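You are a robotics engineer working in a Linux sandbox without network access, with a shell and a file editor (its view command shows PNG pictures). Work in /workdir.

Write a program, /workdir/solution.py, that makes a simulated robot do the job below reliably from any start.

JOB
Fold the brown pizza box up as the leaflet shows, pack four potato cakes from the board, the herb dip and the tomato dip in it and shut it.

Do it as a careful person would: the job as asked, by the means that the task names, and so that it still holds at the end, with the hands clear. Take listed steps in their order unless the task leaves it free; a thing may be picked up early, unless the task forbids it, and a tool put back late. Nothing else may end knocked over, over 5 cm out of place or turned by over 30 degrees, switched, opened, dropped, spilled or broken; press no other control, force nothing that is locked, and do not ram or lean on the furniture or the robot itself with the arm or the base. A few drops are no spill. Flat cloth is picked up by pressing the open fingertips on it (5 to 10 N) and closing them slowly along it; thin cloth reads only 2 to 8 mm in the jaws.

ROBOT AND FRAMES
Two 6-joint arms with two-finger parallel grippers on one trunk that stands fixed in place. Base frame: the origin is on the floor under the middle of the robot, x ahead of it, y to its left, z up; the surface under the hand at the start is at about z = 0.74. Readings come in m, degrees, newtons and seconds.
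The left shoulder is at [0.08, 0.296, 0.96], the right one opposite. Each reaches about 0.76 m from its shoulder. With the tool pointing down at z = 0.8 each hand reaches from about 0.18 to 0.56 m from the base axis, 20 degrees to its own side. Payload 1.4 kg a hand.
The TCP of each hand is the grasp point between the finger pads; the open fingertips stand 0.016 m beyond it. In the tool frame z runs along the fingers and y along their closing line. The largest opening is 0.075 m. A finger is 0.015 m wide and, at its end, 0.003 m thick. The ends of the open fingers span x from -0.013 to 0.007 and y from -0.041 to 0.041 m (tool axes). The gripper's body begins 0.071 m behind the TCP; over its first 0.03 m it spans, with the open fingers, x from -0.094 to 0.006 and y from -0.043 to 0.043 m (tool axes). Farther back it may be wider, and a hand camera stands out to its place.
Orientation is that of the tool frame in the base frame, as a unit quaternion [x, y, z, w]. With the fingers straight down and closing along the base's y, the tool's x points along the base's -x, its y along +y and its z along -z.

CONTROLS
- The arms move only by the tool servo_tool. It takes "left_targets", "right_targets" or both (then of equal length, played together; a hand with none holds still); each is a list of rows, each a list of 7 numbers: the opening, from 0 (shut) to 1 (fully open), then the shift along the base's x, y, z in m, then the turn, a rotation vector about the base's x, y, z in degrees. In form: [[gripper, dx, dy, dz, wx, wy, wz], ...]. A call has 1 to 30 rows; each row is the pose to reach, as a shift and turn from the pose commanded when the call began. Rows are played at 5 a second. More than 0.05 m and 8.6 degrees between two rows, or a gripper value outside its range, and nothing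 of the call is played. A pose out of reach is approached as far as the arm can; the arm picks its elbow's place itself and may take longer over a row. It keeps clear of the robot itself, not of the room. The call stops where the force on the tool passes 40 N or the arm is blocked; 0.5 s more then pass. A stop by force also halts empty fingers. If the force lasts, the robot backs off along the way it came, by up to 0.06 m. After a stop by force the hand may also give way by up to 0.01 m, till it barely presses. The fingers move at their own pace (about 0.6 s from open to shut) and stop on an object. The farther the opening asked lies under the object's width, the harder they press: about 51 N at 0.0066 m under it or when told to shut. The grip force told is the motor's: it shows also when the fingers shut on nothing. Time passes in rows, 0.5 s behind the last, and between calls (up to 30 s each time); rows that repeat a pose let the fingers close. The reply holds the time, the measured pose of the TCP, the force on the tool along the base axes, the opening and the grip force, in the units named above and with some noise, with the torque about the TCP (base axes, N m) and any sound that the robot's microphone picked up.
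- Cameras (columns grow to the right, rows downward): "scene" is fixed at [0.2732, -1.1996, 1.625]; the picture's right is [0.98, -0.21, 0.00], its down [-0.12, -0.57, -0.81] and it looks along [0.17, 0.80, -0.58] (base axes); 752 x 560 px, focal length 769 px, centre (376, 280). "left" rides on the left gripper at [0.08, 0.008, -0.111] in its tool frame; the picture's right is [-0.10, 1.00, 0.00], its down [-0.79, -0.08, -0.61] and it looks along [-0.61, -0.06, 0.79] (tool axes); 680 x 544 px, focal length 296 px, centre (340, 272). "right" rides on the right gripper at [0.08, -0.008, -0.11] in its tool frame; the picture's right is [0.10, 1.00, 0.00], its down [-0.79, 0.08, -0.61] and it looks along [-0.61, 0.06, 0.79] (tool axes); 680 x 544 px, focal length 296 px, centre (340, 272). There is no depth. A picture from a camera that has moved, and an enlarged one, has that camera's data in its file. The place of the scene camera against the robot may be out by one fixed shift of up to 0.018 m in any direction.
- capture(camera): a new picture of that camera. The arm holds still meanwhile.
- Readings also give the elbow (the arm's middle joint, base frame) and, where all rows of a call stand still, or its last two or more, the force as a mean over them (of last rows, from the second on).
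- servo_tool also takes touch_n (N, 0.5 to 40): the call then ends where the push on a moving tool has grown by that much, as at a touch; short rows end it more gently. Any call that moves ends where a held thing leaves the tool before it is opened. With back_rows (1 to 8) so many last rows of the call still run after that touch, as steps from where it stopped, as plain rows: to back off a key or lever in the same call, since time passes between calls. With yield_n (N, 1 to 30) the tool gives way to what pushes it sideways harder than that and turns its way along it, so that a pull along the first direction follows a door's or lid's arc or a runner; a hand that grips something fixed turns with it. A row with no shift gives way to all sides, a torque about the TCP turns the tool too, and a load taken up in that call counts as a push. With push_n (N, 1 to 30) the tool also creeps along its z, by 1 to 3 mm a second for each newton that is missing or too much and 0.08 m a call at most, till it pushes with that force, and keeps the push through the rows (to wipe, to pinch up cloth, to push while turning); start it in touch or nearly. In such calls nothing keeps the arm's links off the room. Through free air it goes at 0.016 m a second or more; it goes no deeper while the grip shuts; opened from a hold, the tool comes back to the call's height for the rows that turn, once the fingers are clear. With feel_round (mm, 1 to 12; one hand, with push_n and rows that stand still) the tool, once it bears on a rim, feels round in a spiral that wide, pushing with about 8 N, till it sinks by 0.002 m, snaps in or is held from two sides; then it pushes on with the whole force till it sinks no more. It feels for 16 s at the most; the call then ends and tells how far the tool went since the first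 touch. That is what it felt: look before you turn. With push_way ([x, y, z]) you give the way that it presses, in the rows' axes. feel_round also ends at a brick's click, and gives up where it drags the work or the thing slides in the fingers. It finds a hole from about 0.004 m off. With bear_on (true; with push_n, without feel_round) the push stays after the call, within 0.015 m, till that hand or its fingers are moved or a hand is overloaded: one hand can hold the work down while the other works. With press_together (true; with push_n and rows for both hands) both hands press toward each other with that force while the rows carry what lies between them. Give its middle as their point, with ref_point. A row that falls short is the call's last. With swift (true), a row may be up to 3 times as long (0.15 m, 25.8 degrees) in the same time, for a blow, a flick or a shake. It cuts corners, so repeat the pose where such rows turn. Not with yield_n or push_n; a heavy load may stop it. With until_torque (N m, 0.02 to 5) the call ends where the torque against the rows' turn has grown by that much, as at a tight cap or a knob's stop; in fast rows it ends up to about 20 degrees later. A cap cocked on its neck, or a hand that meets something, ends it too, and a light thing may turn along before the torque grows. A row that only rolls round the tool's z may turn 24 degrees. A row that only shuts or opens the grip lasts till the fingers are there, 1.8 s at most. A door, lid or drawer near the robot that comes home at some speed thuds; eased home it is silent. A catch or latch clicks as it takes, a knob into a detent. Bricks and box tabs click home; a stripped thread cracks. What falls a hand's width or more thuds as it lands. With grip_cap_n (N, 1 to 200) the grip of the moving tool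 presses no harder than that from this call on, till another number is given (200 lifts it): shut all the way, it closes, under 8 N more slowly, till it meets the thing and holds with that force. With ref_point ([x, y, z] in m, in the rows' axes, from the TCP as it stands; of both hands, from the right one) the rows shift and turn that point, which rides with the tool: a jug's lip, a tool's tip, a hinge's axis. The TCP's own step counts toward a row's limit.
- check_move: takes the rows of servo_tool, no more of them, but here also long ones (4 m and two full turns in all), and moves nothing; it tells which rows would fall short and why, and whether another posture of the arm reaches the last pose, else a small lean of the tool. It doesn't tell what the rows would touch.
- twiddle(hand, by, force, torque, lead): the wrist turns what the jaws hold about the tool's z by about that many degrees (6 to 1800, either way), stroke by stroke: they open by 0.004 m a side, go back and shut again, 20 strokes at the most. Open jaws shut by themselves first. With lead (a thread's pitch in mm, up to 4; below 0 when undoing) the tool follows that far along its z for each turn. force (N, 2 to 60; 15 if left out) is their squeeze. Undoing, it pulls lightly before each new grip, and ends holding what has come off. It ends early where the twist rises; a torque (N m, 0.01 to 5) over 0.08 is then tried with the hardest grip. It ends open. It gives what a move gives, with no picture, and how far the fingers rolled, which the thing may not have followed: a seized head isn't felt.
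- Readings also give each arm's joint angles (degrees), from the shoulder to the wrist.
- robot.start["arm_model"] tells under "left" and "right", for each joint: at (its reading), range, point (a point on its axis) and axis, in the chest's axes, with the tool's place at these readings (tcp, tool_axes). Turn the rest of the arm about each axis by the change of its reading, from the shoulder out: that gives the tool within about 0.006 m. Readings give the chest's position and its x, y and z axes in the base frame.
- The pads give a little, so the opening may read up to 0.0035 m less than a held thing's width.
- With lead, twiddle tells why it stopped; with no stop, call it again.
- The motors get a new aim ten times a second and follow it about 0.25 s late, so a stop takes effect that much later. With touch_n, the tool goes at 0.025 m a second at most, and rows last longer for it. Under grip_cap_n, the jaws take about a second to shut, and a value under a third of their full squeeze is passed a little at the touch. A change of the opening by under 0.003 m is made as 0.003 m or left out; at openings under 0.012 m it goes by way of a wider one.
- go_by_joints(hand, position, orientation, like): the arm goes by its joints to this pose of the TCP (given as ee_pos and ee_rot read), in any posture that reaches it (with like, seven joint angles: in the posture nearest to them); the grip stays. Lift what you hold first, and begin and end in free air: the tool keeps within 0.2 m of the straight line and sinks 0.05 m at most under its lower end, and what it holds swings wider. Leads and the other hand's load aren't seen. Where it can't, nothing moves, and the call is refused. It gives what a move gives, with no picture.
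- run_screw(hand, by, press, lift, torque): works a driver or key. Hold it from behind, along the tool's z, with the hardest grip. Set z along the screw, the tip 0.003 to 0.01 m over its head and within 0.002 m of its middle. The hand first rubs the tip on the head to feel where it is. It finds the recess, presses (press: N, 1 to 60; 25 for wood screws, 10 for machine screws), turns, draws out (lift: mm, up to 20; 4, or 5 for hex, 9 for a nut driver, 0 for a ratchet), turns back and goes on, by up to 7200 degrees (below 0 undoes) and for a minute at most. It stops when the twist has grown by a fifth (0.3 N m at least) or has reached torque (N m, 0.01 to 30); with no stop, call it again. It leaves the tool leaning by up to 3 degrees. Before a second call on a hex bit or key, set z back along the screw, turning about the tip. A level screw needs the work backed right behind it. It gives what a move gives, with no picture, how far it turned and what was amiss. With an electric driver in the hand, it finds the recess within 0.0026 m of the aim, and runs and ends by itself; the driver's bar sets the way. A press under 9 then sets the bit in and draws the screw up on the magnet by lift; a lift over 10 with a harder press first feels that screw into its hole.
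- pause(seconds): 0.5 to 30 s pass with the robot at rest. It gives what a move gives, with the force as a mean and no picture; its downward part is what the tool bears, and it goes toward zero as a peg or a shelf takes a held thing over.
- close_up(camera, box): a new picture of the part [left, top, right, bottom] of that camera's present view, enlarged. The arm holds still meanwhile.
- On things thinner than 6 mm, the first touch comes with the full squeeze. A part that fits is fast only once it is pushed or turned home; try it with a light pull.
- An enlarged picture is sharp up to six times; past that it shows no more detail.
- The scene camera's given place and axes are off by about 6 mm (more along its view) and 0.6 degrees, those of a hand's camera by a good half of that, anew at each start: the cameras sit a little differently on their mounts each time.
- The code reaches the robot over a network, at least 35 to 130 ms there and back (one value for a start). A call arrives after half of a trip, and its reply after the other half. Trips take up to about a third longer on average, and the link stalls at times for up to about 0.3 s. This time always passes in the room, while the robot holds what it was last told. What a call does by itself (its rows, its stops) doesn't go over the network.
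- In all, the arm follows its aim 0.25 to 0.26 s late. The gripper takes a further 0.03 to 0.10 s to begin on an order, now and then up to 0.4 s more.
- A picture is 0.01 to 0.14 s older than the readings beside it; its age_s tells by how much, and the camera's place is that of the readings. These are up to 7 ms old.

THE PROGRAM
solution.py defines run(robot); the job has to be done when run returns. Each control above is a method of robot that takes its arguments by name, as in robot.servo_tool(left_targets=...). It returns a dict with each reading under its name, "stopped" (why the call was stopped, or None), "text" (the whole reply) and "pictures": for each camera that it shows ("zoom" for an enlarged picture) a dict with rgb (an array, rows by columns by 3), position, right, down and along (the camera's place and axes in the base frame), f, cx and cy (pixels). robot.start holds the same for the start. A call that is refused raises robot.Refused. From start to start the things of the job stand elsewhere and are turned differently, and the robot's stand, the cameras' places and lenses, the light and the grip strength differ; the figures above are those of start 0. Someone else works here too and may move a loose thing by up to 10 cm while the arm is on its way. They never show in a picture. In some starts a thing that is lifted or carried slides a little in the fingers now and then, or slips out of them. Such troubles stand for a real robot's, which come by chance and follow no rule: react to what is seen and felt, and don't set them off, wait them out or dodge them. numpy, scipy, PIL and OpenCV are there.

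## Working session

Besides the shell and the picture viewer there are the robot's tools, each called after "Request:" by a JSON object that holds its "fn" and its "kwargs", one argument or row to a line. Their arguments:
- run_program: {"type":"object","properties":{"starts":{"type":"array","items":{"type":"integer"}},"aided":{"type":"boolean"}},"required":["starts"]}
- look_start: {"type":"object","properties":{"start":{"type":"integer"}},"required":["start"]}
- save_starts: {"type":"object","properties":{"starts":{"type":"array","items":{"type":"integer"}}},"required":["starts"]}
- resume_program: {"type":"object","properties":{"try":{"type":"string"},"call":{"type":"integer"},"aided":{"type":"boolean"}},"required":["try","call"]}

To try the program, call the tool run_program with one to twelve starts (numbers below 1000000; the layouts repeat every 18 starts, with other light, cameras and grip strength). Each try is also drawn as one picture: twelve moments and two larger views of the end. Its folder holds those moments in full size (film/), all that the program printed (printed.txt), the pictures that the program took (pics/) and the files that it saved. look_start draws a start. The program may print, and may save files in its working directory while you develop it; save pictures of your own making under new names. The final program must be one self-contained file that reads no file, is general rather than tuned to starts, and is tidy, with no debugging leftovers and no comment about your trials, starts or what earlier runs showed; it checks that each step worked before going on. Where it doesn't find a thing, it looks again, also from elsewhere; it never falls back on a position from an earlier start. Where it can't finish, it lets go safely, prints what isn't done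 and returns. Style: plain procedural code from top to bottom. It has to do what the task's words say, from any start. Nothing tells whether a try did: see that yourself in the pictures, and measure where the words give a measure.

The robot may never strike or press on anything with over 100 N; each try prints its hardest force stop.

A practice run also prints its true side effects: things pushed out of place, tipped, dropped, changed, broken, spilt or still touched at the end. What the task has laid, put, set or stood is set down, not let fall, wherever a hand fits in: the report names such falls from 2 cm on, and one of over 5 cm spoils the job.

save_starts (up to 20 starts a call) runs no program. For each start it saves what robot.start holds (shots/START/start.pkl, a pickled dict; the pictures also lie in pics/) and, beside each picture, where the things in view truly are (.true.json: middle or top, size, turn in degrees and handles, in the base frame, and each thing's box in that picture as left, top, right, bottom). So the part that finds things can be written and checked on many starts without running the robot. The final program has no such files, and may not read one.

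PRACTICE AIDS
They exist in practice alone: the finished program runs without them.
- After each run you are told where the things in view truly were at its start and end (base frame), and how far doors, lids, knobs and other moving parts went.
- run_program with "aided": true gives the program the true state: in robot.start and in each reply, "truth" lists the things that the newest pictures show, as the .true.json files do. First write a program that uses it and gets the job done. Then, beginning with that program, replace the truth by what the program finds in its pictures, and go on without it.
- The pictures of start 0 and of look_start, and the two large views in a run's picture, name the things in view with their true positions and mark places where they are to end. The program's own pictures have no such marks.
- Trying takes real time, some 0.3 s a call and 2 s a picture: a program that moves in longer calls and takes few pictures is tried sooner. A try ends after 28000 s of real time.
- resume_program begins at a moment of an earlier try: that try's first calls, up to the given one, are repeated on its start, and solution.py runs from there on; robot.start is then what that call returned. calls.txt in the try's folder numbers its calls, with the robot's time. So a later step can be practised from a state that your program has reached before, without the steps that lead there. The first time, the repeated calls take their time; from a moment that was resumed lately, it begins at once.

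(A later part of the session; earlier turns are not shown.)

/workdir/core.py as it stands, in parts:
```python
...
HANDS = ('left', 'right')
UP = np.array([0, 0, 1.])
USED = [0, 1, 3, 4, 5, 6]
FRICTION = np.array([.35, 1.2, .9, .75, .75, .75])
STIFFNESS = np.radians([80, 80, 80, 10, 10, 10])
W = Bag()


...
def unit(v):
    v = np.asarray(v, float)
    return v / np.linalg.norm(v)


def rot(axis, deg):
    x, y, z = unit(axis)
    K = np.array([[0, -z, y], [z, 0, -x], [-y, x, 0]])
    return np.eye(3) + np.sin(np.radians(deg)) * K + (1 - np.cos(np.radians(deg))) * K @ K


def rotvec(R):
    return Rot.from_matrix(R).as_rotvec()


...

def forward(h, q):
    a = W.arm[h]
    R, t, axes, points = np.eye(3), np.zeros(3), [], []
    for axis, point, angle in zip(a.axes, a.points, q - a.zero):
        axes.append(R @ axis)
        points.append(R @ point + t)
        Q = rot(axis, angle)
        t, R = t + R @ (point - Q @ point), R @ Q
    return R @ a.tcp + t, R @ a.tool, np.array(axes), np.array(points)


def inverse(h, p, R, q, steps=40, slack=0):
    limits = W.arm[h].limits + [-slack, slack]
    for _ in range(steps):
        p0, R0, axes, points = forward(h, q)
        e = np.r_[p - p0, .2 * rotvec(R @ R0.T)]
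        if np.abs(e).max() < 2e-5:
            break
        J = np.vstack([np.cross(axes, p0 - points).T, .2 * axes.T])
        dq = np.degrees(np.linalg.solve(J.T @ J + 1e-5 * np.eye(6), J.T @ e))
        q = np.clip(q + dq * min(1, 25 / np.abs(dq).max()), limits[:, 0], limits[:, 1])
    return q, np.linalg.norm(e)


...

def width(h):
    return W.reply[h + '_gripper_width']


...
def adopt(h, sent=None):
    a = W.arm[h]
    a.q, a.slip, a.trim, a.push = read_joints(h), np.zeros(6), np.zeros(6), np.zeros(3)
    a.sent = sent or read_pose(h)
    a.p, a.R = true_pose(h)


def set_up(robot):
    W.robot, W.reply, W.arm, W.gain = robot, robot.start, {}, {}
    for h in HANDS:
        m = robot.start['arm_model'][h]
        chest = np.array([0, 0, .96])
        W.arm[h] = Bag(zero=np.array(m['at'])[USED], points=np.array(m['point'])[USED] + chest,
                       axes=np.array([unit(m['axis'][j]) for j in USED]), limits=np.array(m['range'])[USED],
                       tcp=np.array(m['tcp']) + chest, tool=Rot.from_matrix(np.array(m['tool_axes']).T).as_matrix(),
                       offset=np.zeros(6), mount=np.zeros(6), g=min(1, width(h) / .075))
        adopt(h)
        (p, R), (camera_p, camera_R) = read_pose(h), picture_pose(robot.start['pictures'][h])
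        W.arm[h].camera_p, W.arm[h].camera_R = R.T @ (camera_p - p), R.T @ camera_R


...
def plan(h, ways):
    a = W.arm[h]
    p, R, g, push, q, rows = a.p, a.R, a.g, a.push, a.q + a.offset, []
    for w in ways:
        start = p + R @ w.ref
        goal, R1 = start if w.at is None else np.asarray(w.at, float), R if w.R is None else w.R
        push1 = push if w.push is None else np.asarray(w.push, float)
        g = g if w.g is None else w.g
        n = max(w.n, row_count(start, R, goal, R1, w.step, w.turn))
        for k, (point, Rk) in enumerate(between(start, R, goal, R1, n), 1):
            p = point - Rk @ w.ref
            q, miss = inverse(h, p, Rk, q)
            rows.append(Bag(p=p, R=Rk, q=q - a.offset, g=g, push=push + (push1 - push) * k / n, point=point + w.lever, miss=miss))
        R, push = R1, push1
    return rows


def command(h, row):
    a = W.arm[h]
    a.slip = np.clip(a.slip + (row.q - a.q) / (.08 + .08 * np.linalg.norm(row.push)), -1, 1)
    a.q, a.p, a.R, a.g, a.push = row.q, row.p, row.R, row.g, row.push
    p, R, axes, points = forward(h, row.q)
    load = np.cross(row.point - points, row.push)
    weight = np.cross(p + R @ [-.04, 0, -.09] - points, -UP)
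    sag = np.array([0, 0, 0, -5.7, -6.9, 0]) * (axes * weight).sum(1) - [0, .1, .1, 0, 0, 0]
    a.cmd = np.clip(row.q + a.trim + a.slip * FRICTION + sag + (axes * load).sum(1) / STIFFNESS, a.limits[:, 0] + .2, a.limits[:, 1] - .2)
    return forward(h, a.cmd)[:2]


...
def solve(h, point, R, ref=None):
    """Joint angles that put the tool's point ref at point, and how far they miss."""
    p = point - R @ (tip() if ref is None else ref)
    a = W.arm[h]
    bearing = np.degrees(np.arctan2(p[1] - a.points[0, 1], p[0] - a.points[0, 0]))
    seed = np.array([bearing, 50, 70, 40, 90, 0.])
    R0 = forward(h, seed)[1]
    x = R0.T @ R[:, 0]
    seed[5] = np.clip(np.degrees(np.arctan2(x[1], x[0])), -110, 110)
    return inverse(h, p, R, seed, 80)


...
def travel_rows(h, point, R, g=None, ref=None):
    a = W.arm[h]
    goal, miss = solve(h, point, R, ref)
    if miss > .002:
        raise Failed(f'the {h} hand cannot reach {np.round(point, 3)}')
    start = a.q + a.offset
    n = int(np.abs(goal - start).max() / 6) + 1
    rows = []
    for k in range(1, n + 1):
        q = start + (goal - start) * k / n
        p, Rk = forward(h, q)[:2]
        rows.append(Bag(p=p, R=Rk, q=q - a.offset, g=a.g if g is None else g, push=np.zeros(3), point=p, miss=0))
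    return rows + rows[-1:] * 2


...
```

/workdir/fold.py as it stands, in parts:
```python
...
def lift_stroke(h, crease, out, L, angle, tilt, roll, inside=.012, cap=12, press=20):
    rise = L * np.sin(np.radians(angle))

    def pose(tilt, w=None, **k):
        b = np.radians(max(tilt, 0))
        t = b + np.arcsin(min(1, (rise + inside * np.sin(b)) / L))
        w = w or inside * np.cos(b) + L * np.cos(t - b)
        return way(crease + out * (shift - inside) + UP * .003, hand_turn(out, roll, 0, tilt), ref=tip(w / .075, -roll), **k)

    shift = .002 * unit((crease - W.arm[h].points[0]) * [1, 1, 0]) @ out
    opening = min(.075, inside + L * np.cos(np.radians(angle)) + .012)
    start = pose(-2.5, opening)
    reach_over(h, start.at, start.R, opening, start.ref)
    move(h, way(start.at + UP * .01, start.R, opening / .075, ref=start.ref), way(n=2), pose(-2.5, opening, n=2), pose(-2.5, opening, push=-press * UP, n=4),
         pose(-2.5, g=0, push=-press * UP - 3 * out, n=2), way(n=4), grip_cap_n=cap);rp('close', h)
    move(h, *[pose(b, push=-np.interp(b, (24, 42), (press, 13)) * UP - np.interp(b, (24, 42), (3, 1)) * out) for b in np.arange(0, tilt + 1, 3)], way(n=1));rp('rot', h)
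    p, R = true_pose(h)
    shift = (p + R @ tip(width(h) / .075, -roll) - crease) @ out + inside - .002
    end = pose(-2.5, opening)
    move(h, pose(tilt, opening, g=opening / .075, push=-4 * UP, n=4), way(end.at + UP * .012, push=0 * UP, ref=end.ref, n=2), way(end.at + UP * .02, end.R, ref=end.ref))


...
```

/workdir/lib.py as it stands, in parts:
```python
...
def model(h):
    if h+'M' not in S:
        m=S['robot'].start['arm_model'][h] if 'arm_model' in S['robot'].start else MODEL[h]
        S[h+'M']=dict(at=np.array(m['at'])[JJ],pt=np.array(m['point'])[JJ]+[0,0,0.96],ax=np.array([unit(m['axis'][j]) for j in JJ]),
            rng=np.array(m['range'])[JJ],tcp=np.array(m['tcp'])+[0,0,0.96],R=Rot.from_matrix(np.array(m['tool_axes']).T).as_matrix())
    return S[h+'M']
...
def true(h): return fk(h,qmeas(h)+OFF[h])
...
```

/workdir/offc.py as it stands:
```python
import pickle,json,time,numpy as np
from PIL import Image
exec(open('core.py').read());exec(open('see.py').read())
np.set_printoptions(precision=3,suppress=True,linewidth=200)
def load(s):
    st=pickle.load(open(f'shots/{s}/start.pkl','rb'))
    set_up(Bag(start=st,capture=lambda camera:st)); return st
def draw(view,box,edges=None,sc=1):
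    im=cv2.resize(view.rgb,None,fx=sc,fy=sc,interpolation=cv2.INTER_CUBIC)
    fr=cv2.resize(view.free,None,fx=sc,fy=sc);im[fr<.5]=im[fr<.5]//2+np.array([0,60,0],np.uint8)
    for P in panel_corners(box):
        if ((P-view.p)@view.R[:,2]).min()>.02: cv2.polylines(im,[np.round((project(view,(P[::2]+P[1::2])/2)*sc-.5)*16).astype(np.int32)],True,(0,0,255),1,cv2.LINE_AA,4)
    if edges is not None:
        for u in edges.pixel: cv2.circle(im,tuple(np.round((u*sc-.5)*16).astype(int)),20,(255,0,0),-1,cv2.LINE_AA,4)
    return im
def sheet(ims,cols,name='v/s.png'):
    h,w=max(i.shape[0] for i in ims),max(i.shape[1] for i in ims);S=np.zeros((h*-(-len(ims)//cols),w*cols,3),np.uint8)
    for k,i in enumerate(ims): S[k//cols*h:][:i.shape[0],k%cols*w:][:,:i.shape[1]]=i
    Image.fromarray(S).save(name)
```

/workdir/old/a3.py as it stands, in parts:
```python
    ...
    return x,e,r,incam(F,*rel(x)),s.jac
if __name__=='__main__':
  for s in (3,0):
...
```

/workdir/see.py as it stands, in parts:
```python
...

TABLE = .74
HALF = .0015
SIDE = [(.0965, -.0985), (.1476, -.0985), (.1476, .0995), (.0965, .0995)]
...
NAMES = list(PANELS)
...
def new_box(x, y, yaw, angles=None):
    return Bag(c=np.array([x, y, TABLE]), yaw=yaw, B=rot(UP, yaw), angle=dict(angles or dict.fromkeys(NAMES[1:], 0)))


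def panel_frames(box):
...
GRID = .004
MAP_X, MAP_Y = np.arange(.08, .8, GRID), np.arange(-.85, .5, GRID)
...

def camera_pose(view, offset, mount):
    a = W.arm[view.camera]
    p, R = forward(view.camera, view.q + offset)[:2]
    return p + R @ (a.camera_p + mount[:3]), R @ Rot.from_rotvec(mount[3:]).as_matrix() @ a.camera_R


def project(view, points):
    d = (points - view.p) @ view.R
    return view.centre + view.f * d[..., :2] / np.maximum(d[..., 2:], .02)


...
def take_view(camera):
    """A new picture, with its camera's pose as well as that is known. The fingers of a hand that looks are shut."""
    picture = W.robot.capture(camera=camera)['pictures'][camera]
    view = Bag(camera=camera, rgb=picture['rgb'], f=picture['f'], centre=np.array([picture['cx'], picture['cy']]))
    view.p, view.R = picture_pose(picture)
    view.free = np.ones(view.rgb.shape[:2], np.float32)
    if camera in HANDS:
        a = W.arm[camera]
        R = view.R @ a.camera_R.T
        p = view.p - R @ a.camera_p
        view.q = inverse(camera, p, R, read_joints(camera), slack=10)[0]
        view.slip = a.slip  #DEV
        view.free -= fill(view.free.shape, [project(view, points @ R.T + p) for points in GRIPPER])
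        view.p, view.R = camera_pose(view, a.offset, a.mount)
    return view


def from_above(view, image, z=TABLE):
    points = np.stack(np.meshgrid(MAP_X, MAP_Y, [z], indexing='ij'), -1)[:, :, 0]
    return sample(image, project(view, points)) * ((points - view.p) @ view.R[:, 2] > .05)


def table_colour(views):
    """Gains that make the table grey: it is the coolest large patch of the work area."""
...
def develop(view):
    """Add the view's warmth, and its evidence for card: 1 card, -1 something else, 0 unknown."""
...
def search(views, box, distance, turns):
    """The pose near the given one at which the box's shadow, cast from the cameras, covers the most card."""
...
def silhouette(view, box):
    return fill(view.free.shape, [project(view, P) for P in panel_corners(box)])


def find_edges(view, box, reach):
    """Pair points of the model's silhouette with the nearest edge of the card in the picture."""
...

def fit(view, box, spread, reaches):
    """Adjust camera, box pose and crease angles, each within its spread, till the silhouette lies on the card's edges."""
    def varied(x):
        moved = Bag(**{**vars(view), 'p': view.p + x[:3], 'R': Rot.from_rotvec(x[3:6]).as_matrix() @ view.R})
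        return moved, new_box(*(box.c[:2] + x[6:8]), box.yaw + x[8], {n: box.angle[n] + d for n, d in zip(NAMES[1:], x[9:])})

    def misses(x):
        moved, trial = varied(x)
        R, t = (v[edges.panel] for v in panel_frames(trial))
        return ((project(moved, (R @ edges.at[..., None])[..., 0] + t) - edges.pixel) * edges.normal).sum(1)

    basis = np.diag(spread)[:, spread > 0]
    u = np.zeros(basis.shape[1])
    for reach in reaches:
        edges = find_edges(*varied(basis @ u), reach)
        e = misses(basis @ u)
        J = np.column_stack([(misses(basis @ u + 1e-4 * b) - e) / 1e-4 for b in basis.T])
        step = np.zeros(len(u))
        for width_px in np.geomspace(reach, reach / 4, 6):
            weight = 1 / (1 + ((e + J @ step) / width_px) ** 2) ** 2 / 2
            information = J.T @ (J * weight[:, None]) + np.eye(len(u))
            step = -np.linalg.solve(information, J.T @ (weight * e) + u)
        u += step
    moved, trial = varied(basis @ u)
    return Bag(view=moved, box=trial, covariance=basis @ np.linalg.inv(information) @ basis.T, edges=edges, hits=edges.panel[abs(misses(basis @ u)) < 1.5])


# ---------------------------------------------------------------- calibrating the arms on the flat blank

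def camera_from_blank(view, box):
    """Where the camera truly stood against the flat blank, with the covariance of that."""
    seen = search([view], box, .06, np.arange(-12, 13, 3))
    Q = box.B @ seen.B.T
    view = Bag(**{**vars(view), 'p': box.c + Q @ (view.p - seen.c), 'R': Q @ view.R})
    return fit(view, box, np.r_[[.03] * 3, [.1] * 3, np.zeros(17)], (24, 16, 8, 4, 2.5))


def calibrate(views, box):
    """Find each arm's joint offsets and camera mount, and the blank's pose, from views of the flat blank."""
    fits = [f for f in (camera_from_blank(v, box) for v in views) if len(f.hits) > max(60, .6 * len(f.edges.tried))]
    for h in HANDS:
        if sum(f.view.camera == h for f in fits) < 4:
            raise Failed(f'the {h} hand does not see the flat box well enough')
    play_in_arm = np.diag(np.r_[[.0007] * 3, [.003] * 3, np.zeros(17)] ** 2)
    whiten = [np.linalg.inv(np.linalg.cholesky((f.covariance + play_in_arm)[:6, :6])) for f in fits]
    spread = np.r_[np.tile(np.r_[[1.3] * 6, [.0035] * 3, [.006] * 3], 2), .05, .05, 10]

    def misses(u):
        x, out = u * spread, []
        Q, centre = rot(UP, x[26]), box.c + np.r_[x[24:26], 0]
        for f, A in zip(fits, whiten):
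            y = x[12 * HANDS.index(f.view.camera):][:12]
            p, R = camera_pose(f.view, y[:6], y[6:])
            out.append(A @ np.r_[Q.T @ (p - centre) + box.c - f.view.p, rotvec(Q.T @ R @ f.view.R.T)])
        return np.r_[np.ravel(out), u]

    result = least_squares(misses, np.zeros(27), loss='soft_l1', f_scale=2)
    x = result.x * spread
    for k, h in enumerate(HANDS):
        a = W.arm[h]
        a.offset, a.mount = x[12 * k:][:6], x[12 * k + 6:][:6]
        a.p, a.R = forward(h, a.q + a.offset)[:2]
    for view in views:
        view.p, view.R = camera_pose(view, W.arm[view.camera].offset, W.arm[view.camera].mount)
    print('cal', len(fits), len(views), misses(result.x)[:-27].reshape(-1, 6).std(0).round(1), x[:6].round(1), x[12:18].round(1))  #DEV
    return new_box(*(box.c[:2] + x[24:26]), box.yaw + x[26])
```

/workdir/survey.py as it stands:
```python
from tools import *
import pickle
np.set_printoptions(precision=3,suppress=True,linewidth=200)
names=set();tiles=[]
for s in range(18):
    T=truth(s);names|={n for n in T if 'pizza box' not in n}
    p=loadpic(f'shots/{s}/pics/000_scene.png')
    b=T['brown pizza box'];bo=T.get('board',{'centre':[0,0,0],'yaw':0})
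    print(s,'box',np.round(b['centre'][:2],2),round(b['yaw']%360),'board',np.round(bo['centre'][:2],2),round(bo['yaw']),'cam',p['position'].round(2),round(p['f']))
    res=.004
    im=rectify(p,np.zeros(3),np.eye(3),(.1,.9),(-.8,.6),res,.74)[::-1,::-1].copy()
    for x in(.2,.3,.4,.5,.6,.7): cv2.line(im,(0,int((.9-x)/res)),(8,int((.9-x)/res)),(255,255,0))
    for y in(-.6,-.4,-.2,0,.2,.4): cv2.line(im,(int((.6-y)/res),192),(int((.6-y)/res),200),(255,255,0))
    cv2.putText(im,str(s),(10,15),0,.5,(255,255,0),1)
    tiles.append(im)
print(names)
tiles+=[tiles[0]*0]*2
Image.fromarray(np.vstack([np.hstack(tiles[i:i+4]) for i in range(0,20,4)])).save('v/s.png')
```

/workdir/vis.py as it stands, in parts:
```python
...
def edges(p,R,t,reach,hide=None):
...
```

```bash
cd /workdir; mkdir -p old/c6; cp core.py see.py look.py fold.py front.py lid.py dev.py old/c6/; mv e[0-9].py e1[0-9].py e2[01].py t[123678].py lib.py vis.py off.py survey.py cal?.pkl fing?.pkl D.pkl old/c6/ ; python - <<'E'
s=open('core.py').read()
a=s.index('def forward(h, q):');b=s.index('def width(h):')
s=s[:a]+'''def weight_levers(p, R, axes, points):
    return (axes * np.cross(p + R @ [-.04, 0, -.09] - points, -UP)).sum(1)


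def forward(model, q, droop=True):
    """Tool position and axes, joint axes and points on them, at these joint readings."""
    if droop and model.droop.any():
        q = q + model.droop * weight_levers(*forward(model, q, False))
    R, t, axes, points = np.eye(3), np.zeros(3), [], []
    for axis, point, angle in zip(model.axes, model.points, q - model.zero):
        axes.append(R @ axis)
        points.append(R @ point + t)
        Q = rot(axis, angle)
        t, R = t + R @ (point - Q @ point), R @ Q
    return R @ model.tcp + t, R @ model.tool, np.array(axes), np.array(points)


def inverse(model, p, R, q, steps=40, slack=0):
    for _ in range(steps):
        p0, R0, axes, points = forward(model, q)
        e = np.r_[p - p0, .2 * rotvec(R @ R0.T)]
        if np.abs(e).max() < 2e-5:
            break
        J = np.vstack([np.cross(axes, p0 - points).T, .2 * axes.T])
        dq = np.degrees(np.linalg.solve(J.T @ J + 1e-5 * np.eye(6), J.T @ e))
        q = np.clip(q + dq * min(1, 25 / np.abs(dq).max()), model.limits[:, 0] - slack, model.limits[:, 1] + slack)
    return q, np.linalg.norm(e)


def corrected(model, errors):
    """The arm as it truly is, given the errors of its six joints' zeros and the shift and tilt of its foot."""
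    Q, foot = Rot.from_rotvec([*errors[9:11], 0]).as_matrix(), np.r_[model.points[0, :2], TABLE]
    points = (np.vstack([model.points, model.tcp]) - foot) @ Q.T + foot + errors[6:9]
    return Bag(zero=model.zero - errors[:6], axes=model.axes @ Q.T, points=points[:6], tcp=points[6], tool=Q @ model.tool, limits=model.limits, droop=DROOP)


def read_pose(h):
    return np.array(W.reply[h + '_ee_pos']), Rot.from_quat(W.reply[h + '_ee_rot']).as_matrix()


def read_joints(h):
    return inverse(W.arm[h].told, *read_pose(h), np.array(W.reply[h + '_joint angles'])[USED], slack=10)[0]


def true_pose(h):
    return forward(W.arm[h].true, read_joints(h))[:2]


'''+s[b:]
a=s.index("        m = robot.start['arm_model'][h]");b=s.index("        adopt(h)\n        (p, R)")
s=s[:a]+'''        m, chest = robot.start['arm_model'][h], np.array([0, 0, .96])
        told = Bag(zero=np.array(m['at'])[USED], points=np.array(m['point'])[USED] + chest, axes=np.array([unit(m['axis'][j]) for j in USED]),
                   limits=np.array(m['range'])[USED], tcp=np.array(m['tcp']) + chest, tool=Rot.from_matrix(np.array(m['tool_axes']).T).as_matrix(), droop=np.zeros(6))
        W.arm[h] = Bag(told=told, true=told, foot=told.points[0], mount=np.zeros(6), g=min(1, width(h) / .075))
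'''+s[b:]
s=s.replace("a.push, a.q + a.offset, []","a.push, a.q, []").replace("q, miss = inverse(h, p, Rk, q)","q, miss = inverse(a.true, p, Rk, q)").replace("q=q - a.offset","q=q")
s=s.replace('''    p, R, axes, points = forward(h, row.q)
    load = np.cross(row.point - points, row.push)
    weight = np.cross(p + R @ [-.04, 0, -.09] - points, -UP)
    sag = np.array([0, 0, 0, -5.7, -6.9, 0]) * (axes * weight).sum(1) - [0, .1, .1, 0, 0, 0]
    a.cmd = np.clip(row.q + a.trim + a.slip * FRICTION + sag + (axes * load).sum(1) / STIFFNESS, a.limits[:, 0] + .2, a.limits[:, 1] - .2)
    return forward(h, a.cmd)[:2]''','''    p, R, axes, points = forward(a.true, row.q, False)
    load = (axes * np.cross(row.point - points, row.push)).sum(1) / STIFFNESS
    sag = SAG * weight_levers(p, R, axes, points) + [0, .1, .1, 0, 0, 0]
    return forward(a.told, np.clip(row.q + a.trim + a.slip * FRICTION - sag + load, a.told.limits[:, 0] + .2, a.told.limits[:, 1] - .2))[:2]''')
s=s.replace("np.arctan2(p[1] - a.points[0, 1], p[0] - a.points[0, 0])","np.arctan2(p[1] - a.foot[1], p[0] - a.foot[0])").replace("R0 = forward(h, seed)[1]","R0 = forward(a.told, seed)[1]").replace("inverse(h, p, R, seed, 80)","inverse(a.true, p, R, seed, 80)").replace("limits = W.arm[h].limits\n","limits = W.arm[h].told.limits\n").replace("start = a.q + a.offset","start = a.q").replace("p, Rk = forward(h, q)[:2]","p, Rk = forward(a.true, q)[:2]")
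s=s.replace("W = Bag()\n","SAG = np.array([0, 0, 0, 5.7, 6.9, 0])\nDROOP = np.array([0, 0, 0, 4.3, 3.1, 3.1])\nTABLE = .74\nW = Bag()\n")
open('core.py','w').write(s)
s=open('see.py').read()
s=s.replace("TABLE = .74\n","")
s=s.replace('''def camera_pose(view, offset, mount):
    a = W.arm[view.camera]
    p, R = forward(view.camera, view.q + offset)[:2]''','''def camera_pose(view, model, mount):
    a = W.arm[view.camera]
    p, R = forward(model, view.q)[:2]''')
s=s.replace('''        view.q = inverse(camera, p, R, read_joints(camera), slack=10)[0]
        view.slip = a.slip  #DEV
''','''        view.q = inverse(a.told, p, R, read_joints(camera), slack=10)[0] - .08 * a.slip
''').replace("camera_pose(view, a.offset, a.mount)","camera_pose(view, a.true, a.mount)")
a=s.index('def calibrate(')
s=s[:a]+'''def calibrate(views, box):
    """Find each arm's errors and its camera's mount, and the blank's pose, from views of the flat blank."""
    def misses(u):
        x = u * spread
        Q, centre, out = rot(UP, x[-1]), box.c + np.r_[x[-3:-1], 0], []
        arms = {h: (corrected(W.arm[h].told, y[:11]), y[11:]) for h, y in zip(HANDS, x[:-3].reshape(2, -1))}
        for f in fits:
            p, R = camera_pose(f.view, *arms[f.view.camera])
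            out.append(f.whiten @ np.r_[Q.T @ (p - centre) + box.c - f.view.p, rotvec(Q.T @ R @ f.view.R.T)])
        return np.r_[np.ravel(out), u - usual / spread]

    fits = [f for f in (camera_from_blank(v, box) for v in views) if len(f.hits) > max(60, .6 * len(f.edges.tried))]
    for f in fits:
        f.whiten = np.linalg.inv(np.linalg.cholesky(f.covariance[:6, :6] / 2 + np.diag([.0007] * 3 + [.003] * 3) ** 2))
    spread = np.r_[np.tile([1.5] * 6 + [.009, .005, .003, .006, .008] + [.003] * 3 + [.006] * 3, 2), .05, .05, 10]
    usual = np.r_[np.tile([0, .8] + [0] * 6 + [.002, 0, -.012] + [0] * 6, 2), 0, 0, 0]
    u = usual / spread
    for limit in (12, 6, np.inf):
        if min(sum(f.view.camera == h for f in fits) for h in HANDS) < 5:
            return None
        u = least_squares(misses, u, loss='soft_l1', f_scale=1.5, max_nfev=12).x
        off = np.linalg.norm(misses(u)[:-len(u)].reshape(-1, 6), axis=1)
        fits = [f for f, e in zip(fits, off) if e < limit]
    x = u * spread
    for h, y in zip(HANDS, x[:-3].reshape(2, -1)):
        a = W.arm[h]
        a.true, a.mount = corrected(a.told, y[:11]), y[11:]
        a.p, a.R = forward(a.true, a.q)[:2]
        print('cal', h[0], y[:6].round(1), (y[6:9] * 1000).round(), np.degrees(y[9:11]).round(1), (y[11:14] * 1000).round(1), len(fits), off.mean().round(1))  #DEV
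    for view in views:
        view.p, view.R = camera_pose(view, W.arm[view.camera].true, W.arm[view.camera].mount)
    return new_box(*(box.c[:2] + x[-3:-1]), box.yaw + x[-1])
'''
open('see.py','w').write(s)
E
sed -i 's/W.arm\[h\].points\[0\]/W.arm[h].foot/' fold.py
cat > t4.py <<'E'
exec(open('offc.py').read())
import glob,sys
def loadviews(d):
    views,TR,st=pickle.load(open(d+'/views.pkl','rb'));set_up(Bag(start=st,capture=lambda camera:st))
    fr={h:take_view(h).free for h in HANDS}
    for v in views:
        v.free=fr[v.camera]
        if hasattr(v,'slip'): v.q=v.q-.08*v.slip
    for h in HANDS: W.gain[h]=table_colour([v for v in views if v.camera==h])
    for v in views: develop(v)
    b=TR['brown pizza box'];return views,new_box(*b['centre'][:2],b['yaw']%360),TR,st
def mosaic(views):
    S=np.array([[from_above(v,v.rgb[...,k]*W.gain[v.camera][k]) for k in range(3)] for v in views]);M=np.array([from_above(v,v.free)>.99 for v in views])
    S[~np.repeat(M[:,None],3,1)]=np.nan
    return np.nan_to_num(np.nanmedian(S,0)).transpose(1,2,0).clip(0,255).astype(np.uint8)[::-1,::-1]
if __name__=='__main__':
  ims=[]
  for d in sys.argv[1:]:
    views,box,TR,st=loadviews(d);t=time.time()
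    b=calibrate(views,search(views,new_box(.47,-.2,180),.2,np.arange(-75,76,5)));print((b.c-box.c)*1000,b.yaw-box.yaw,time.time()-t)
    ims.append(cv2.resize(mosaic(views),None,fx=2,fy=2))
  sheet(ims,2)
E
python -W ignore t4.py runs/070_start4 runs/071*; head -5 runs/070_start4/calls.txt
```

```text
cal l [ 0.6  1.  -0.4 -2.2 -0.5 -1.1] [-3.  0.  3.] [ 0.1 -0.5] [ 3.4  1.5 -4.6] 17 2.2
cal r [-0.5  1.1  0.5  0.   1.  -2.6] [4. 0. 2.] [ 0.3 -1.1] [ 3.5 -4.1 -0.6] 17 2.2
[-1.73  -6.701  0.   ] -1.3784134400174821 6.122684717178345
cal l [-0.7  0.7  0.1  1.4 -0.8 -2.7] [ 5.  1. -0.] [ 0.2 -0.7] [ 2.6 -1.2  3. ] 17 1.9
cal r [ 0.6  1.3 -0.1 -1.8  1.2  2.7] [-5. -2.  3.] [ 0.2 -1.1] [ 4.2  3.5 -1.3] 17 1.9
[-1.483  1.894  0.   ] 0.4488832361963375 6.578911304473877
cal l [ 1.   0.9 -1.5 -3.5 -0.1  0.5] [-8.  2.  0.] [-0.1 -0.5] [-0.6  5.  -0.5] 14 1.6
cal r [-1.2  0.9  0.5  0.7  0.1  0.5] [ 8. -2.  2.] [ 0.2 -0.7] [-0.3 -2.3  3.4] 14 1.6
[-1.2   -8.583  0.   ] -0.6801667050113736 6.10282826423645
cal l [ 0.1  0.6  0.3 -3.3 -1.3  1.6] [-2. -1.  3.] [ 0.2 -0.5] [0.6 1.5 1.1] 18 2.0
cal r [-0.4  0.6  0.9 -1.8  2.2  0.1] [2. 1. 4.] [ 0.3 -0.7] [ 0.9 -1.  -0.1] 18 2.0
[ 2.797 -8.519  0.   ] -0.5287885778695625 6.571160793304443
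1 0.1 s check_move
2 2.5 s servo_tool
3 2.6 s check_move
4 6.7 s servo_tool
5 6.8 s check_move
```

View /workdir/v/s.png

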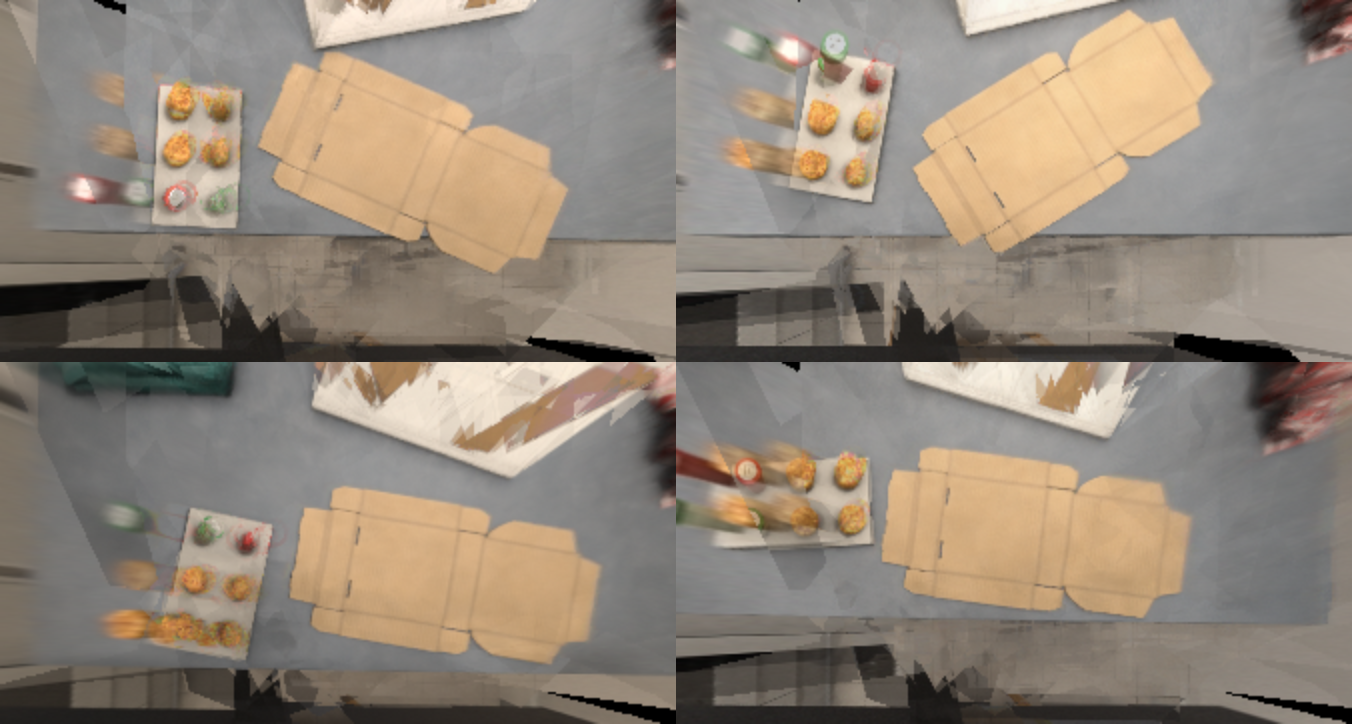

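```bash
cd /workdir; cat > t10.py <<'E'
exec(open('t4.py').read().split("if __name__")[0])
ims=[]
for d in ['runs/070_start4']+sorted(glob.glob('runs/071*')):
    views,box,TR,st=loadviews(d);v=views[8]
    c=np.mean([t['centre'] if 'centre' in t else t.get('top') for n,t in TR.items() if 'cake' in n or 'dip' in n],0)
    ims.append(v.rgb)
print({n:t for n,t in TR.items() if 'dip' in n or 'board' in n or 'leaf' in n})
sheet(ims,2)
E
python -W ignore t10.py | cut -c1-900
```

```text
{'herb dip': {'name': 'herb dip', 'centre': [0.455, 0.338, 0.761], 'size': [0.046, 0.046, 0.026], 'yaw': 4.0, 'tilt': 0, 'foot_top_z': [0.748, 0.774]}, 'tomato dip': {'name': 'tomato dip', 'centre': [0.541, 0.344, 0.761], 'size': [0.046, 0.046, 0.026], 'yaw': 4.0, 'tilt': 0, 'foot_top_z': [0.748, 0.774]}, 'board': {'name': 'board', 'centre': [0.505, 0.253, 0.744], 'size': [0.17, 0.27, 0.008], 'yaw': 4.0, 'tilt': 0, 'foot_top_z': [0.74, 0.748]}}
```

View /workdir/v/s.png

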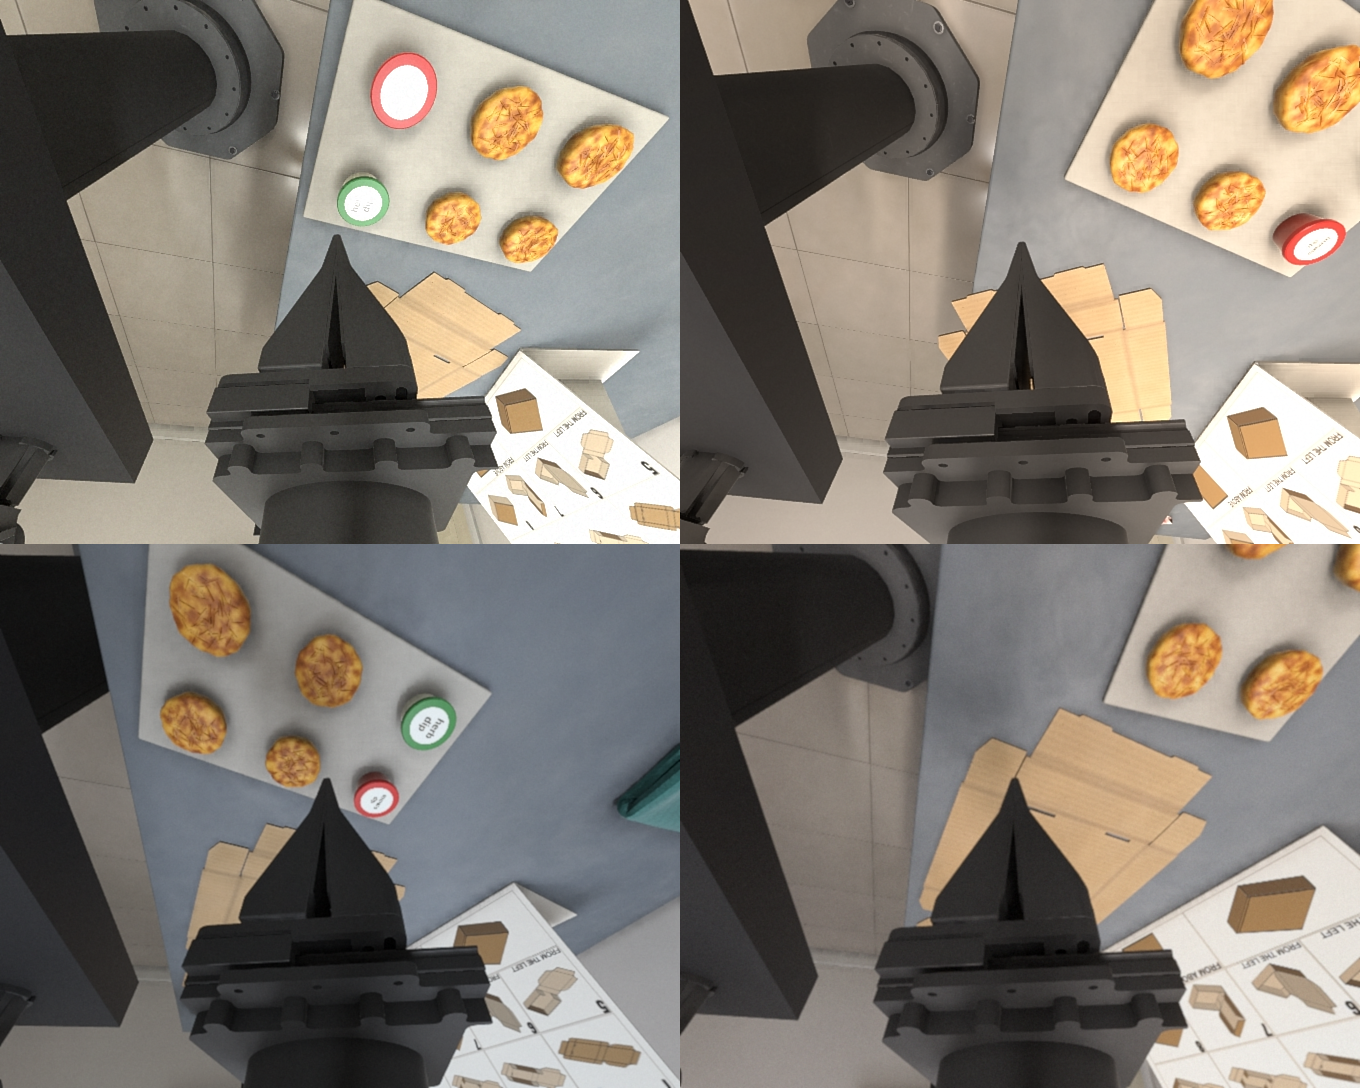

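```bash
cd /workdir; cat > t10.py <<'E'
exec(open('t4.py').read().split("if __name__")[0])
for d in ['runs/070_start4']+sorted(glob.glob('runs/071*')):
    views,box,TR,st=loadviews(d);v=views[8]
    rgb=v.rgb.astype(float)*W.gain['left'];s=rgb.sum(-1)+20
    w=(rgb[...,0]-rgb[...,2])/s;g=(rgb[...,1]-(rgb[...,0]+rgb[...,2])/2)/s
    m=(v.free>0)&((abs(w)>.1)|(abs(g)>.04))&(s>150)
    H=np.histogram2d(g[m],w[m],[np.arange(-.24,.26,.02),np.arange(-.2,.7,.02)])[0]
    im=(np.clip(np.log1p(H)/8,0,1)*255).astype(np.uint8)[::-1]
    print(d);print('      '+''.join(f'{x*100:3.0f}' for x in np.arange(-.2,.68,.04)))
    H2=H[:24,:44].reshape(12,2,22,2).sum((1,3))
    for k in range(11,-1,-1):
        if H2[k].max()>9: print(f'{-.24+.04*k:5.2f} '+''.join(f'{int(min(99,x/10)) or "":>3}' for x in H2[k]))
E
python -W ignore t10.py
```

```text
runs/070_start4
      -20-16-12 -8 -4  0  4  8 12 16 20 24 28 32 36 40 44 48 52 56 60 64 68
 0.16                  1  1                                             
 0.12                  7  1                                             
 0.08                 63  2                                             
 0.04                 16  3       11 36 46 11                           
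 0.00                       87 99 99 82 99 99 99 10  1                  
-0.04                       25 59 14 10 68 99 99 42  4                  
-0.08                        1 13  8  1           1                     
-0.12                              6 66 36                              
-0.16                                   53 11  4                        
-0.20                                             2                     
runs/071_start1
      -20-16-12 -8 -4  0  4  8 12 16 20 24 28 32 36 40 44 48 52 56 60 64 68
 0.04                        2 24 87 99 74  7                           
 0.00                       99 99 99 99 99 99 99 15  2                  
-0.04                       12 26 46 16 95 99 99 61 10  1               
-0.08                        2  5  9 14  1                              
-0.12                              3  6 22 15  3                        
-0.16                                       6 24 13                     
-0.20                                            32 12  1               
runs/071_start16
      -20-16-12 -8 -4  0  4  8 12 16 20 24 28 32 36 40 44 48 52 56 60 64 68
 0.16                 15                                                
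 0.12                 64  1                                             
 0.08     32 38       19  2                                             
 0.04        42 99    18  4                                             
 0.00                       75 99 99 22 88 99 99  7                     
-0.04                       25 36 24 16 67 99 99 68  2                  
-0.08                           3  5  4     6 14  7                     
-0.12                                 4  4                              
-0.16                                       6  9                        
-0.20                                          4  3  2                  
runs/071_start5
      -20-16-12 -8 -4  0  4  8 12 16 20 24 28 32 36 40 44 48 52 56 60 64 68
 0.04                                 1  1                              
 0.00                       99 99 99 99 99 99 99  3                     
-0.04                       24 61 90 16 57 99 99 42                     
```

```bash
cd /workdir; cat > t11.py <<'E'
exec(open('offc.py').read())
import glob
LAY={}
for s in range(18):
    st=load(s);T={}
    for f in glob.glob(f'shots/{s}/pics/*.true.json'):
        j=json.load(open(f))
        for t in (j if isinstance(j,list) else j.get('things') or j.get('truth')): T[t['name']]=t
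    b,o=T['brown pizza box'],T['board'];R=rot(UP,o['yaw'])
    C=np.array([R@[a*.085,c*.135,0]+o['centre'] for a in(-1,1) for c in(-1,1)])
    food={n:t['centre'] for n,t in T.items() if 'cake' in n or 'dip' in n};F=np.array(list(food.values()))
    v=take_view('scene');W.gain['scene']=table_colour([v]);develop(v)
    tb=from_above(v,((abs(v.warmth)<.03)&(v.light>70)).astype(np.float32))[:,(MAP_Y>-.6)&(MAP_Y<.3)].mean(1)
    E=MAP_X[3+np.argmax((tb[6:]-tb[:-6])[:80])]
    others=[(n,t.get('centre'),t.get('size'),t.get('yaw')) for n,t in T.items() if not any(k in n for k in('box','cake','dip','board'))]
    print(s,'E%.3f'%E,'box',b['centre'][:2],round(b['yaw']%360),'board',o['centre'][:2],round(o['yaw']),'miny',C[C[:,1].argmin(),:2].round(3),'food miny %.3f maxx %.2f'%(F[:,1].min(),F[:,0].max()),len(F),others if s<2 else '')
    LAY[s]=Bag(E=E,box=(*b['centre'][:2],b['yaw']%360),board=C,food=food)
pickle.dump(LAY,open('LAY.pkl','wb'))
E
python -W ignore t11.py
```

```text
0 E0.236 box [0.413, -0.176] 218 board [0.45, 0.202] 71 miny [0.55  0.078] food miny 0.162 maxx 0.44 3 []
1 E0.336 box [0.497, -0.201] 211 board [0.545, 0.163] -100 miny [0.663 0.056] food miny 0.105 maxx 0.64 3 []
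2 E0.300 box [0.472, -0.199] 180 board [0.487, 0.196] -179 miny [0.404 0.06 ] food miny 0.107 maxx 0.53 3 
3 E0.276 box [0.457, -0.194] 170 board [0.516, 0.213] -46 miny [0.478 0.058] food miny 0.181 maxx 0.61 3 
4 E0.328 box [0.509, -0.236] 158 board [0.48, 0.111] 88 miny [0.612 0.021] food miny 0.071 maxx 0.48 3 Traceback (most recent call last):
  File "/workdir/t11.py", line 9, in <module>
    b,o=T['brown pizza box'],T['board'];R=rot(UP,o['yaw'])
                             ~^^^^^^^^^
KeyError: 'board'
```

```bash
cd /workdir; python - <<'E'
s=open('t11.py').read()
s=s.replace("T[t['name']]=t","T[t['name']+(str(t['centre']) if 'cake' in t['name'] else '')]=t")
s=s.replace("b,o=T['brown pizza box'],T['board']","b,o=T['brown pizza box'],T.get('board',dict(centre=[.505,.253,.744],yaw=4))")
s=s.replace("F=np.array(list(food.values()))","F=np.array(list(food.values()) or [[0,0,0]])")
open('t11.py','w').write(s)
E
python -W ignore t11.py
```

```text
0 E0.236 box [0.413, -0.176] 218 board [0.45, 0.202] 71 miny [0.55  0.078] food miny 0.133 maxx 0.55 6 []
1 E0.336 box [0.497, -0.201] 211 board [0.545, 0.163] -100 miny [0.663 0.056] food miny 0.105 maxx 0.64 6 []
2 E0.300 box [0.472, -0.199] 180 board [0.487, 0.196] -179 miny [0.404 0.06 ] food miny 0.107 maxx 0.53 6 
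3 E0.276 box [0.457, -0.194] 170 board [0.516, 0.213] -46 miny [0.478 0.058] food miny 0.121 maxx 0.61 6 
4 E0.328 box [0.509, -0.236] 158 board [0.48, 0.111] 88 miny [0.612 0.021] food miny 0.065 maxx 0.57 6 
5 E0.264 box [0.463, -0.121] 173 board [0.505, 0.253] 4 miny [0.43  0.112] food miny 0.160 maxx 0.55 6 
6 E0.240 box [0.481, -0.189] 165 board [0.505, 0.253] 4 miny [0.43  0.112] food miny 0.061 maxx 0.56 6 
7 E0.328 box [0.503, -0.127] 165 board [0.516, 0.251] 68 miny [0.609 0.122] food miny 0.178 maxx 0.61 6 
8 E0.320 box [0.493, -0.147] 199 board [0.525, 0.191] -94 miny [0.654 0.097] food miny 0.143 maxx 0.61 6 
9 E0.296 box [0.489, -0.259] 173 board [0.505, 0.253] 4 miny [0.43  0.112] food miny 0.014 maxx 0.58 6 
10 E0.240 box [0.489, -0.244] 161 board [0.412, 0.112] 135 miny [ 0.377 -0.044] food miny 0.019 maxx 0.51 6 
11 E0.316 box [0.523, -0.252] 150 board [0.54, 0.079] 76 miny [ 0.65  -0.036] food miny 0.015 maxx 0.64 6 
12 E0.284 box [0.483, -0.223] 167 board [0.447, 0.133] 101 miny [0.331 0.024] food miny 0.074 maxx 0.54 6 
13 E0.324 box [0.512, -0.174] 177 board [0.505, 0.253] 4 miny [0.43  0.112] food miny 0.113 maxx 0.62 6 
14 E0.252 box [0.469, -0.301] 172 board [0.491, 0.112] -176 miny [ 0.416 -0.029] food miny 0.021 maxx 0.54 6 
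15 E0.236 box [0.441, -0.233] 154 board [0.396, 0.161] 119 miny [0.319 0.021] food miny 0.080 maxx 0.50 6 
16 E0.184 box [0.386, -0.291] 171 board [0.352, 0.072] -100 miny [ 0.47  -0.035] food miny 0.013 maxx 0.45 6 
17 E0.268 box [0.532, -0.142] 169 board [0.505, 0.253] 4 miny [0.43  0.112] food miny 0.133 maxx 0.59 6 
```

```bash
cd /workdir; python - <<'E'
s=open('see.py').read()
# general map grid
s=s.replace('''def from_above(view, image, z=TABLE):
    points = np.stack(np.meshgrid(MAP_X, MAP_Y, [z], indexing='ij'), -1)[:, :, 0]''','''def from_above(view, image, z=TABLE, xs=MAP_X, ys=MAP_Y):
    points = np.stack(np.meshgrid(xs, ys, [z], indexing='ij'), -1)[:, :, 0]''')
a=s.index('def fit(view');b=s.index('# ---------------------------------------------------------------- calibrating')
s=s[:a]+'''def fit(views, box, camera_spread, box_spread, reaches):
    """Adjust the box's pose and crease angles and the cameras, each within its spread, till the silhouettes lie on the card's edges."""
    def varied(x):
        moved = [Bag(**{**vars(v), 'p': v.p + y[:3], 'R': Rot.from_rotvec(y[3:]).as_matrix() @ v.R}) for v, y in zip(views, x[17:].reshape(-1, 6))]
        return moved, new_box(*(box.c[:2] + x[:2]), box.yaw + x[2], {n: box.angle[n] + d for n, d in zip(NAMES[1:], x[3:])})

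    def misses(x):
        moved, trial = varied(x)
        R, t = panel_frames(trial)
        return np.concatenate([((project(v, (R[e.panel] @ e.at[..., None])[..., 0] + t[e.panel]) - e.pixel) * e.normal).sum(1) for v, e in zip(moved, edges)])

    spread = np.r_[box_spread, np.tile(np.repeat(camera_spread, 3), len(views))]
    basis = np.diag(spread)[:, spread > 0]
    u = np.zeros(basis.shape[1])
    for reach in reaches:
        moved, trial = varied(basis @ u)
        edges = [find_edges(v, trial, reach) for v in moved]
        e = misses(basis @ u)
        J = np.column_stack([(misses(basis @ u + 1e-4 * b) - e) / 1e-4 for b in basis.T])
        step = np.zeros(len(u))
        for width_px in np.geomspace(reach, reach / 4, 6):
            weight = 1 / (1 + ((e + J @ step) / width_px) ** 2) ** 2 / 2
            information = J.T @ (J * weight[:, None]) + np.eye(len(u))
            step = -np.linalg.solve(information, J.T @ (weight * e) + u)
        u += step
    moved, trial = varied(basis @ u)
    return Bag(views=moved, box=trial, covariance=basis @ np.linalg.inv(information) @ basis.T, edges=edges,
               tried=np.concatenate([e.tried for e in edges]), hits=np.concatenate([e.panel for e in edges])[abs(misses(basis @ u)) < 1.5])


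def scan_angle(views, box, name, angles):
    """The angle of one crease at which the box's silhouettes cover the most card."""
    def cover(angle):
        trial = new_box(*box.c[:2], box.yaw, {**box.angle, name: angle})
        return sum(v.card[silhouette(v, trial) > 0].sum() for v in views) - 2 * abs(angle - box.angle[name])

    return max(angles, key=cover)


def fit_box(views, box, worked, distance, turn):
    """The box near the given state, of which the worked creases' angles are only guessed."""
    camera = [.0012, .004]
    box = search(views, box, distance, np.arange(-turn, turn + 1, 3))
    box = fit(views, box, camera, np.r_[.01, .01, 3, [12 * (n in worked) for n in NAMES[1:]]], (14, 7)).box
    for name in worked:
        box.angle[name] = scan_angle(views, box, name, np.arange(-4, 125, 4))
    return fit(views, box, camera, np.r_[.01, .01, 3, [15 if n in worked else 2 for n in NAMES[1:]]], (10, 6, 4, 2.5))


# ---------------------------------------------------------------- the table's edge and the food

FINE_X, FINE_Y = np.arange(.15, .8, .002), np.arange(-.45, .5, .002)


def table_edge(views):
    grey = sum(from_above(v, (abs(v.warmth) < .03) * (v.light > 60) * v.free) for v in views)
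    other = sum(from_above(v, (v.warmth > .04) * (v.card < 0) * v.free) for v in views)
    share = ((grey - other) / (grey + other + 1))[:, (MAP_Y > -.7) & (MAP_Y < .3)].mean(1)
    return MAP_X[np.argmax(np.cumsum(-share)[MAP_X < .45])] + GRID / 2


def find_food(view, floor):
    """The cakes and dips in the view, taken to stand at this height; a dip is a coloured ring round a white label."""
    r = np.hypot(*np.mgrid[-17:18, -17:18]) * .002
    band = lambda inner, outer: ((r >= inner) & (r < outer)) / ((r >= inner) & (r < outer)).sum()
    disc, ring, found = band(0, .026) - .5 * band(.028, .033), band(.018, .023) - band(0, .014), []
    for kind, colour, height, shape in (('cake', (view.warmth > .24) & (view.green > -.07), .014, disc), ('tomato dip', view.green < -.07, .026, ring),
                                        ('herb dip', (view.green > .05) & (view.warmth > -.03), .026, ring)):
        score = cv2.filter2D(from_above(view, colour * view.free, floor + height, FINE_X, FINE_Y), -1, shape)
        while score.max() > .55:
            i, j = np.unravel_index(score.argmax(), score.shape)
            near = np.hypot(FINE_X[:, None] - FINE_X[i], FINE_Y - FINE_Y[j]) < .035
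            weight = np.maximum(score - .9 * score[i, j], 0) * near
            at = np.array([weight.sum(1) @ FINE_X / weight.sum(), weight.sum(0) @ FINE_Y / weight.sum(), floor])
            steep = unit(view.p - at)[2]
            if steep > .6:
                found.append(Bag(kind=kind, at=at, worth=score[i, j] * steep))
            score[near] = 0
    return found


def merge_food(found):
    kept = []
    for item in sorted(found, key=lambda f: -f.worth):
        if all(np.linalg.norm(item.at[:2] - k.at[:2]) > .035 for k in kept):
            kept.append(item)
    return kept


'''+s[b:]
s=s.replace("    return fit(view, box, np.r_[[.03] * 3, [.1] * 3, np.zeros(17)], (24, 16, 8, 4, 2.5))","    return fit([view], box, [.03, .1], np.zeros(17), (24, 16, 8, 4, 2.5))")
s=s.replace("len(f.edges.tried)","len(f.tried)").replace("        f.whiten = np.linalg.inv(np.linalg.cholesky(f.covariance[:6, :6]","        f.view = f.views[0]\n        f.whiten = np.linalg.inv(np.linalg.cholesky(f.covariance[17:, 17:]")
open('see.py','w').write(s)
E
cat > t10.py <<'E'
exec(open('t4.py').read().split("if __name__")[0])
for d in ['runs/070_start4']+sorted(glob.glob('runs/071*')):
    views,box,TR,st=loadviews(d)
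    b=calibrate(views,search(views,new_box(.47,-.2,180),.2,np.arange(-75,76,5)));Q=box.B@b.B.T;G=lambda p:box.c+Q@(p-b.c)
    t=time.time();print('E',table_edge(views),time.time()-t);t=time.time()
    F=merge_food([f for v in views for f in find_food(v,TABLE+.008)]);print(time.time()-t,[(f.kind[:4],*(G(f.at)[:2]*1000).round().astype(int).tolist(),round(float(f.worth),2)) for f in F])
    print([(n[:4],t['centre'][:2]) for n,t in TR.items() if 'dip' in n or 'cake' in n])
    t=time.time();f=fit_box([views[13]],new_box(b.c[0]+.02,b.c[1]-.01,b.yaw+4),['near side'],.03,9);print(time.time()-t,(f.box.c-b.c)*1000,f.box.yaw-b.yaw,f.box.angle['near side'],len(f.hits),len(f.tried),np.sqrt(np.diag(f.covariance))[:4])
E
python -W ignore t10.py | grep -v ^cal
```

```text
E 0.33400000000000024 0.13123559951782227
1.2029080390930176 [('herb', 386, 69, 0.87), ('toma', 389, 156, 0.86), ('cake', 477, 154, 0.82), ('cake', 478, 69, 0.69), ('cake', 565, 151, 0.66), ('cake', 564, 66, 0.6)]
[('pota', [0.482, 0.155]), ('herb', [0.391, 0.071]), ('toma', [0.394, 0.157])]
0.12047958374023438 [-1.16  -0.664  0.   ] 0.009293712075361782 -0.19602648410328882 104 104 [0.003 0.002 0.3   8.285]
E 0.33000000000000024 0.11281704902648926
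0.8943548202514648 [('cake', 465, 222, 0.85), ('cake', 548, 206, 0.61), ('toma', 622, 105, 0.6), ('cake', 447, 131, 0.6), ('cake', 536, 121, 0.5)]
[('pota', [0.549, 0.205]), ('herb', [0.639, 0.19]), ('toma', [0.623, 0.105])]
0.11117744445800781 [ 1.16  -0.143  0.   ] -0.09818561550270033 -2.9695593469048625 110 122 [0.002 0.002 0.276 4.437]
E 0.1860000000000001 0.11896634101867676
0.9300150871276855 [('cake', 259, 46, 0.93), ('cake', 274, 133, 0.92), ('cake', 345, 28, 0.92), ('cake', 359, 116, 0.91), ('herb', 448, 100, 0.81), ('toma', 431, 13, 0.79)]
[('pota', [0.257, 0.045]), ('herb', [0.446, 0.098]), ('toma', [0.43, 0.013])]
0.11397099494934082 [ 0.148 -0.649  0.   ] -0.10424287560562107 0.21519610070668665 111 111 [0.002 0.002 0.285 1.777]
E 0.2820000000000002 0.13851308822631836
0.8727302551269531 [('cake', 463, 247, 0.84), ('cake', 468, 160, 0.82), ('cake', 553, 168, 0.67), ('cake', 547, 255, 0.67), ('toma', 541, 342, 0.63)]
[('pota', [0.549, 0.256]), ('herb', [0.455, 0.338]), ('toma', [0.541, 0.344])]
0.11643719673156738 [ 0.415 -0.119  0.   ] -0.09494540013099595 36.31626701076961 146 152 [0.002 0.001 0.251 3.4  ]
```

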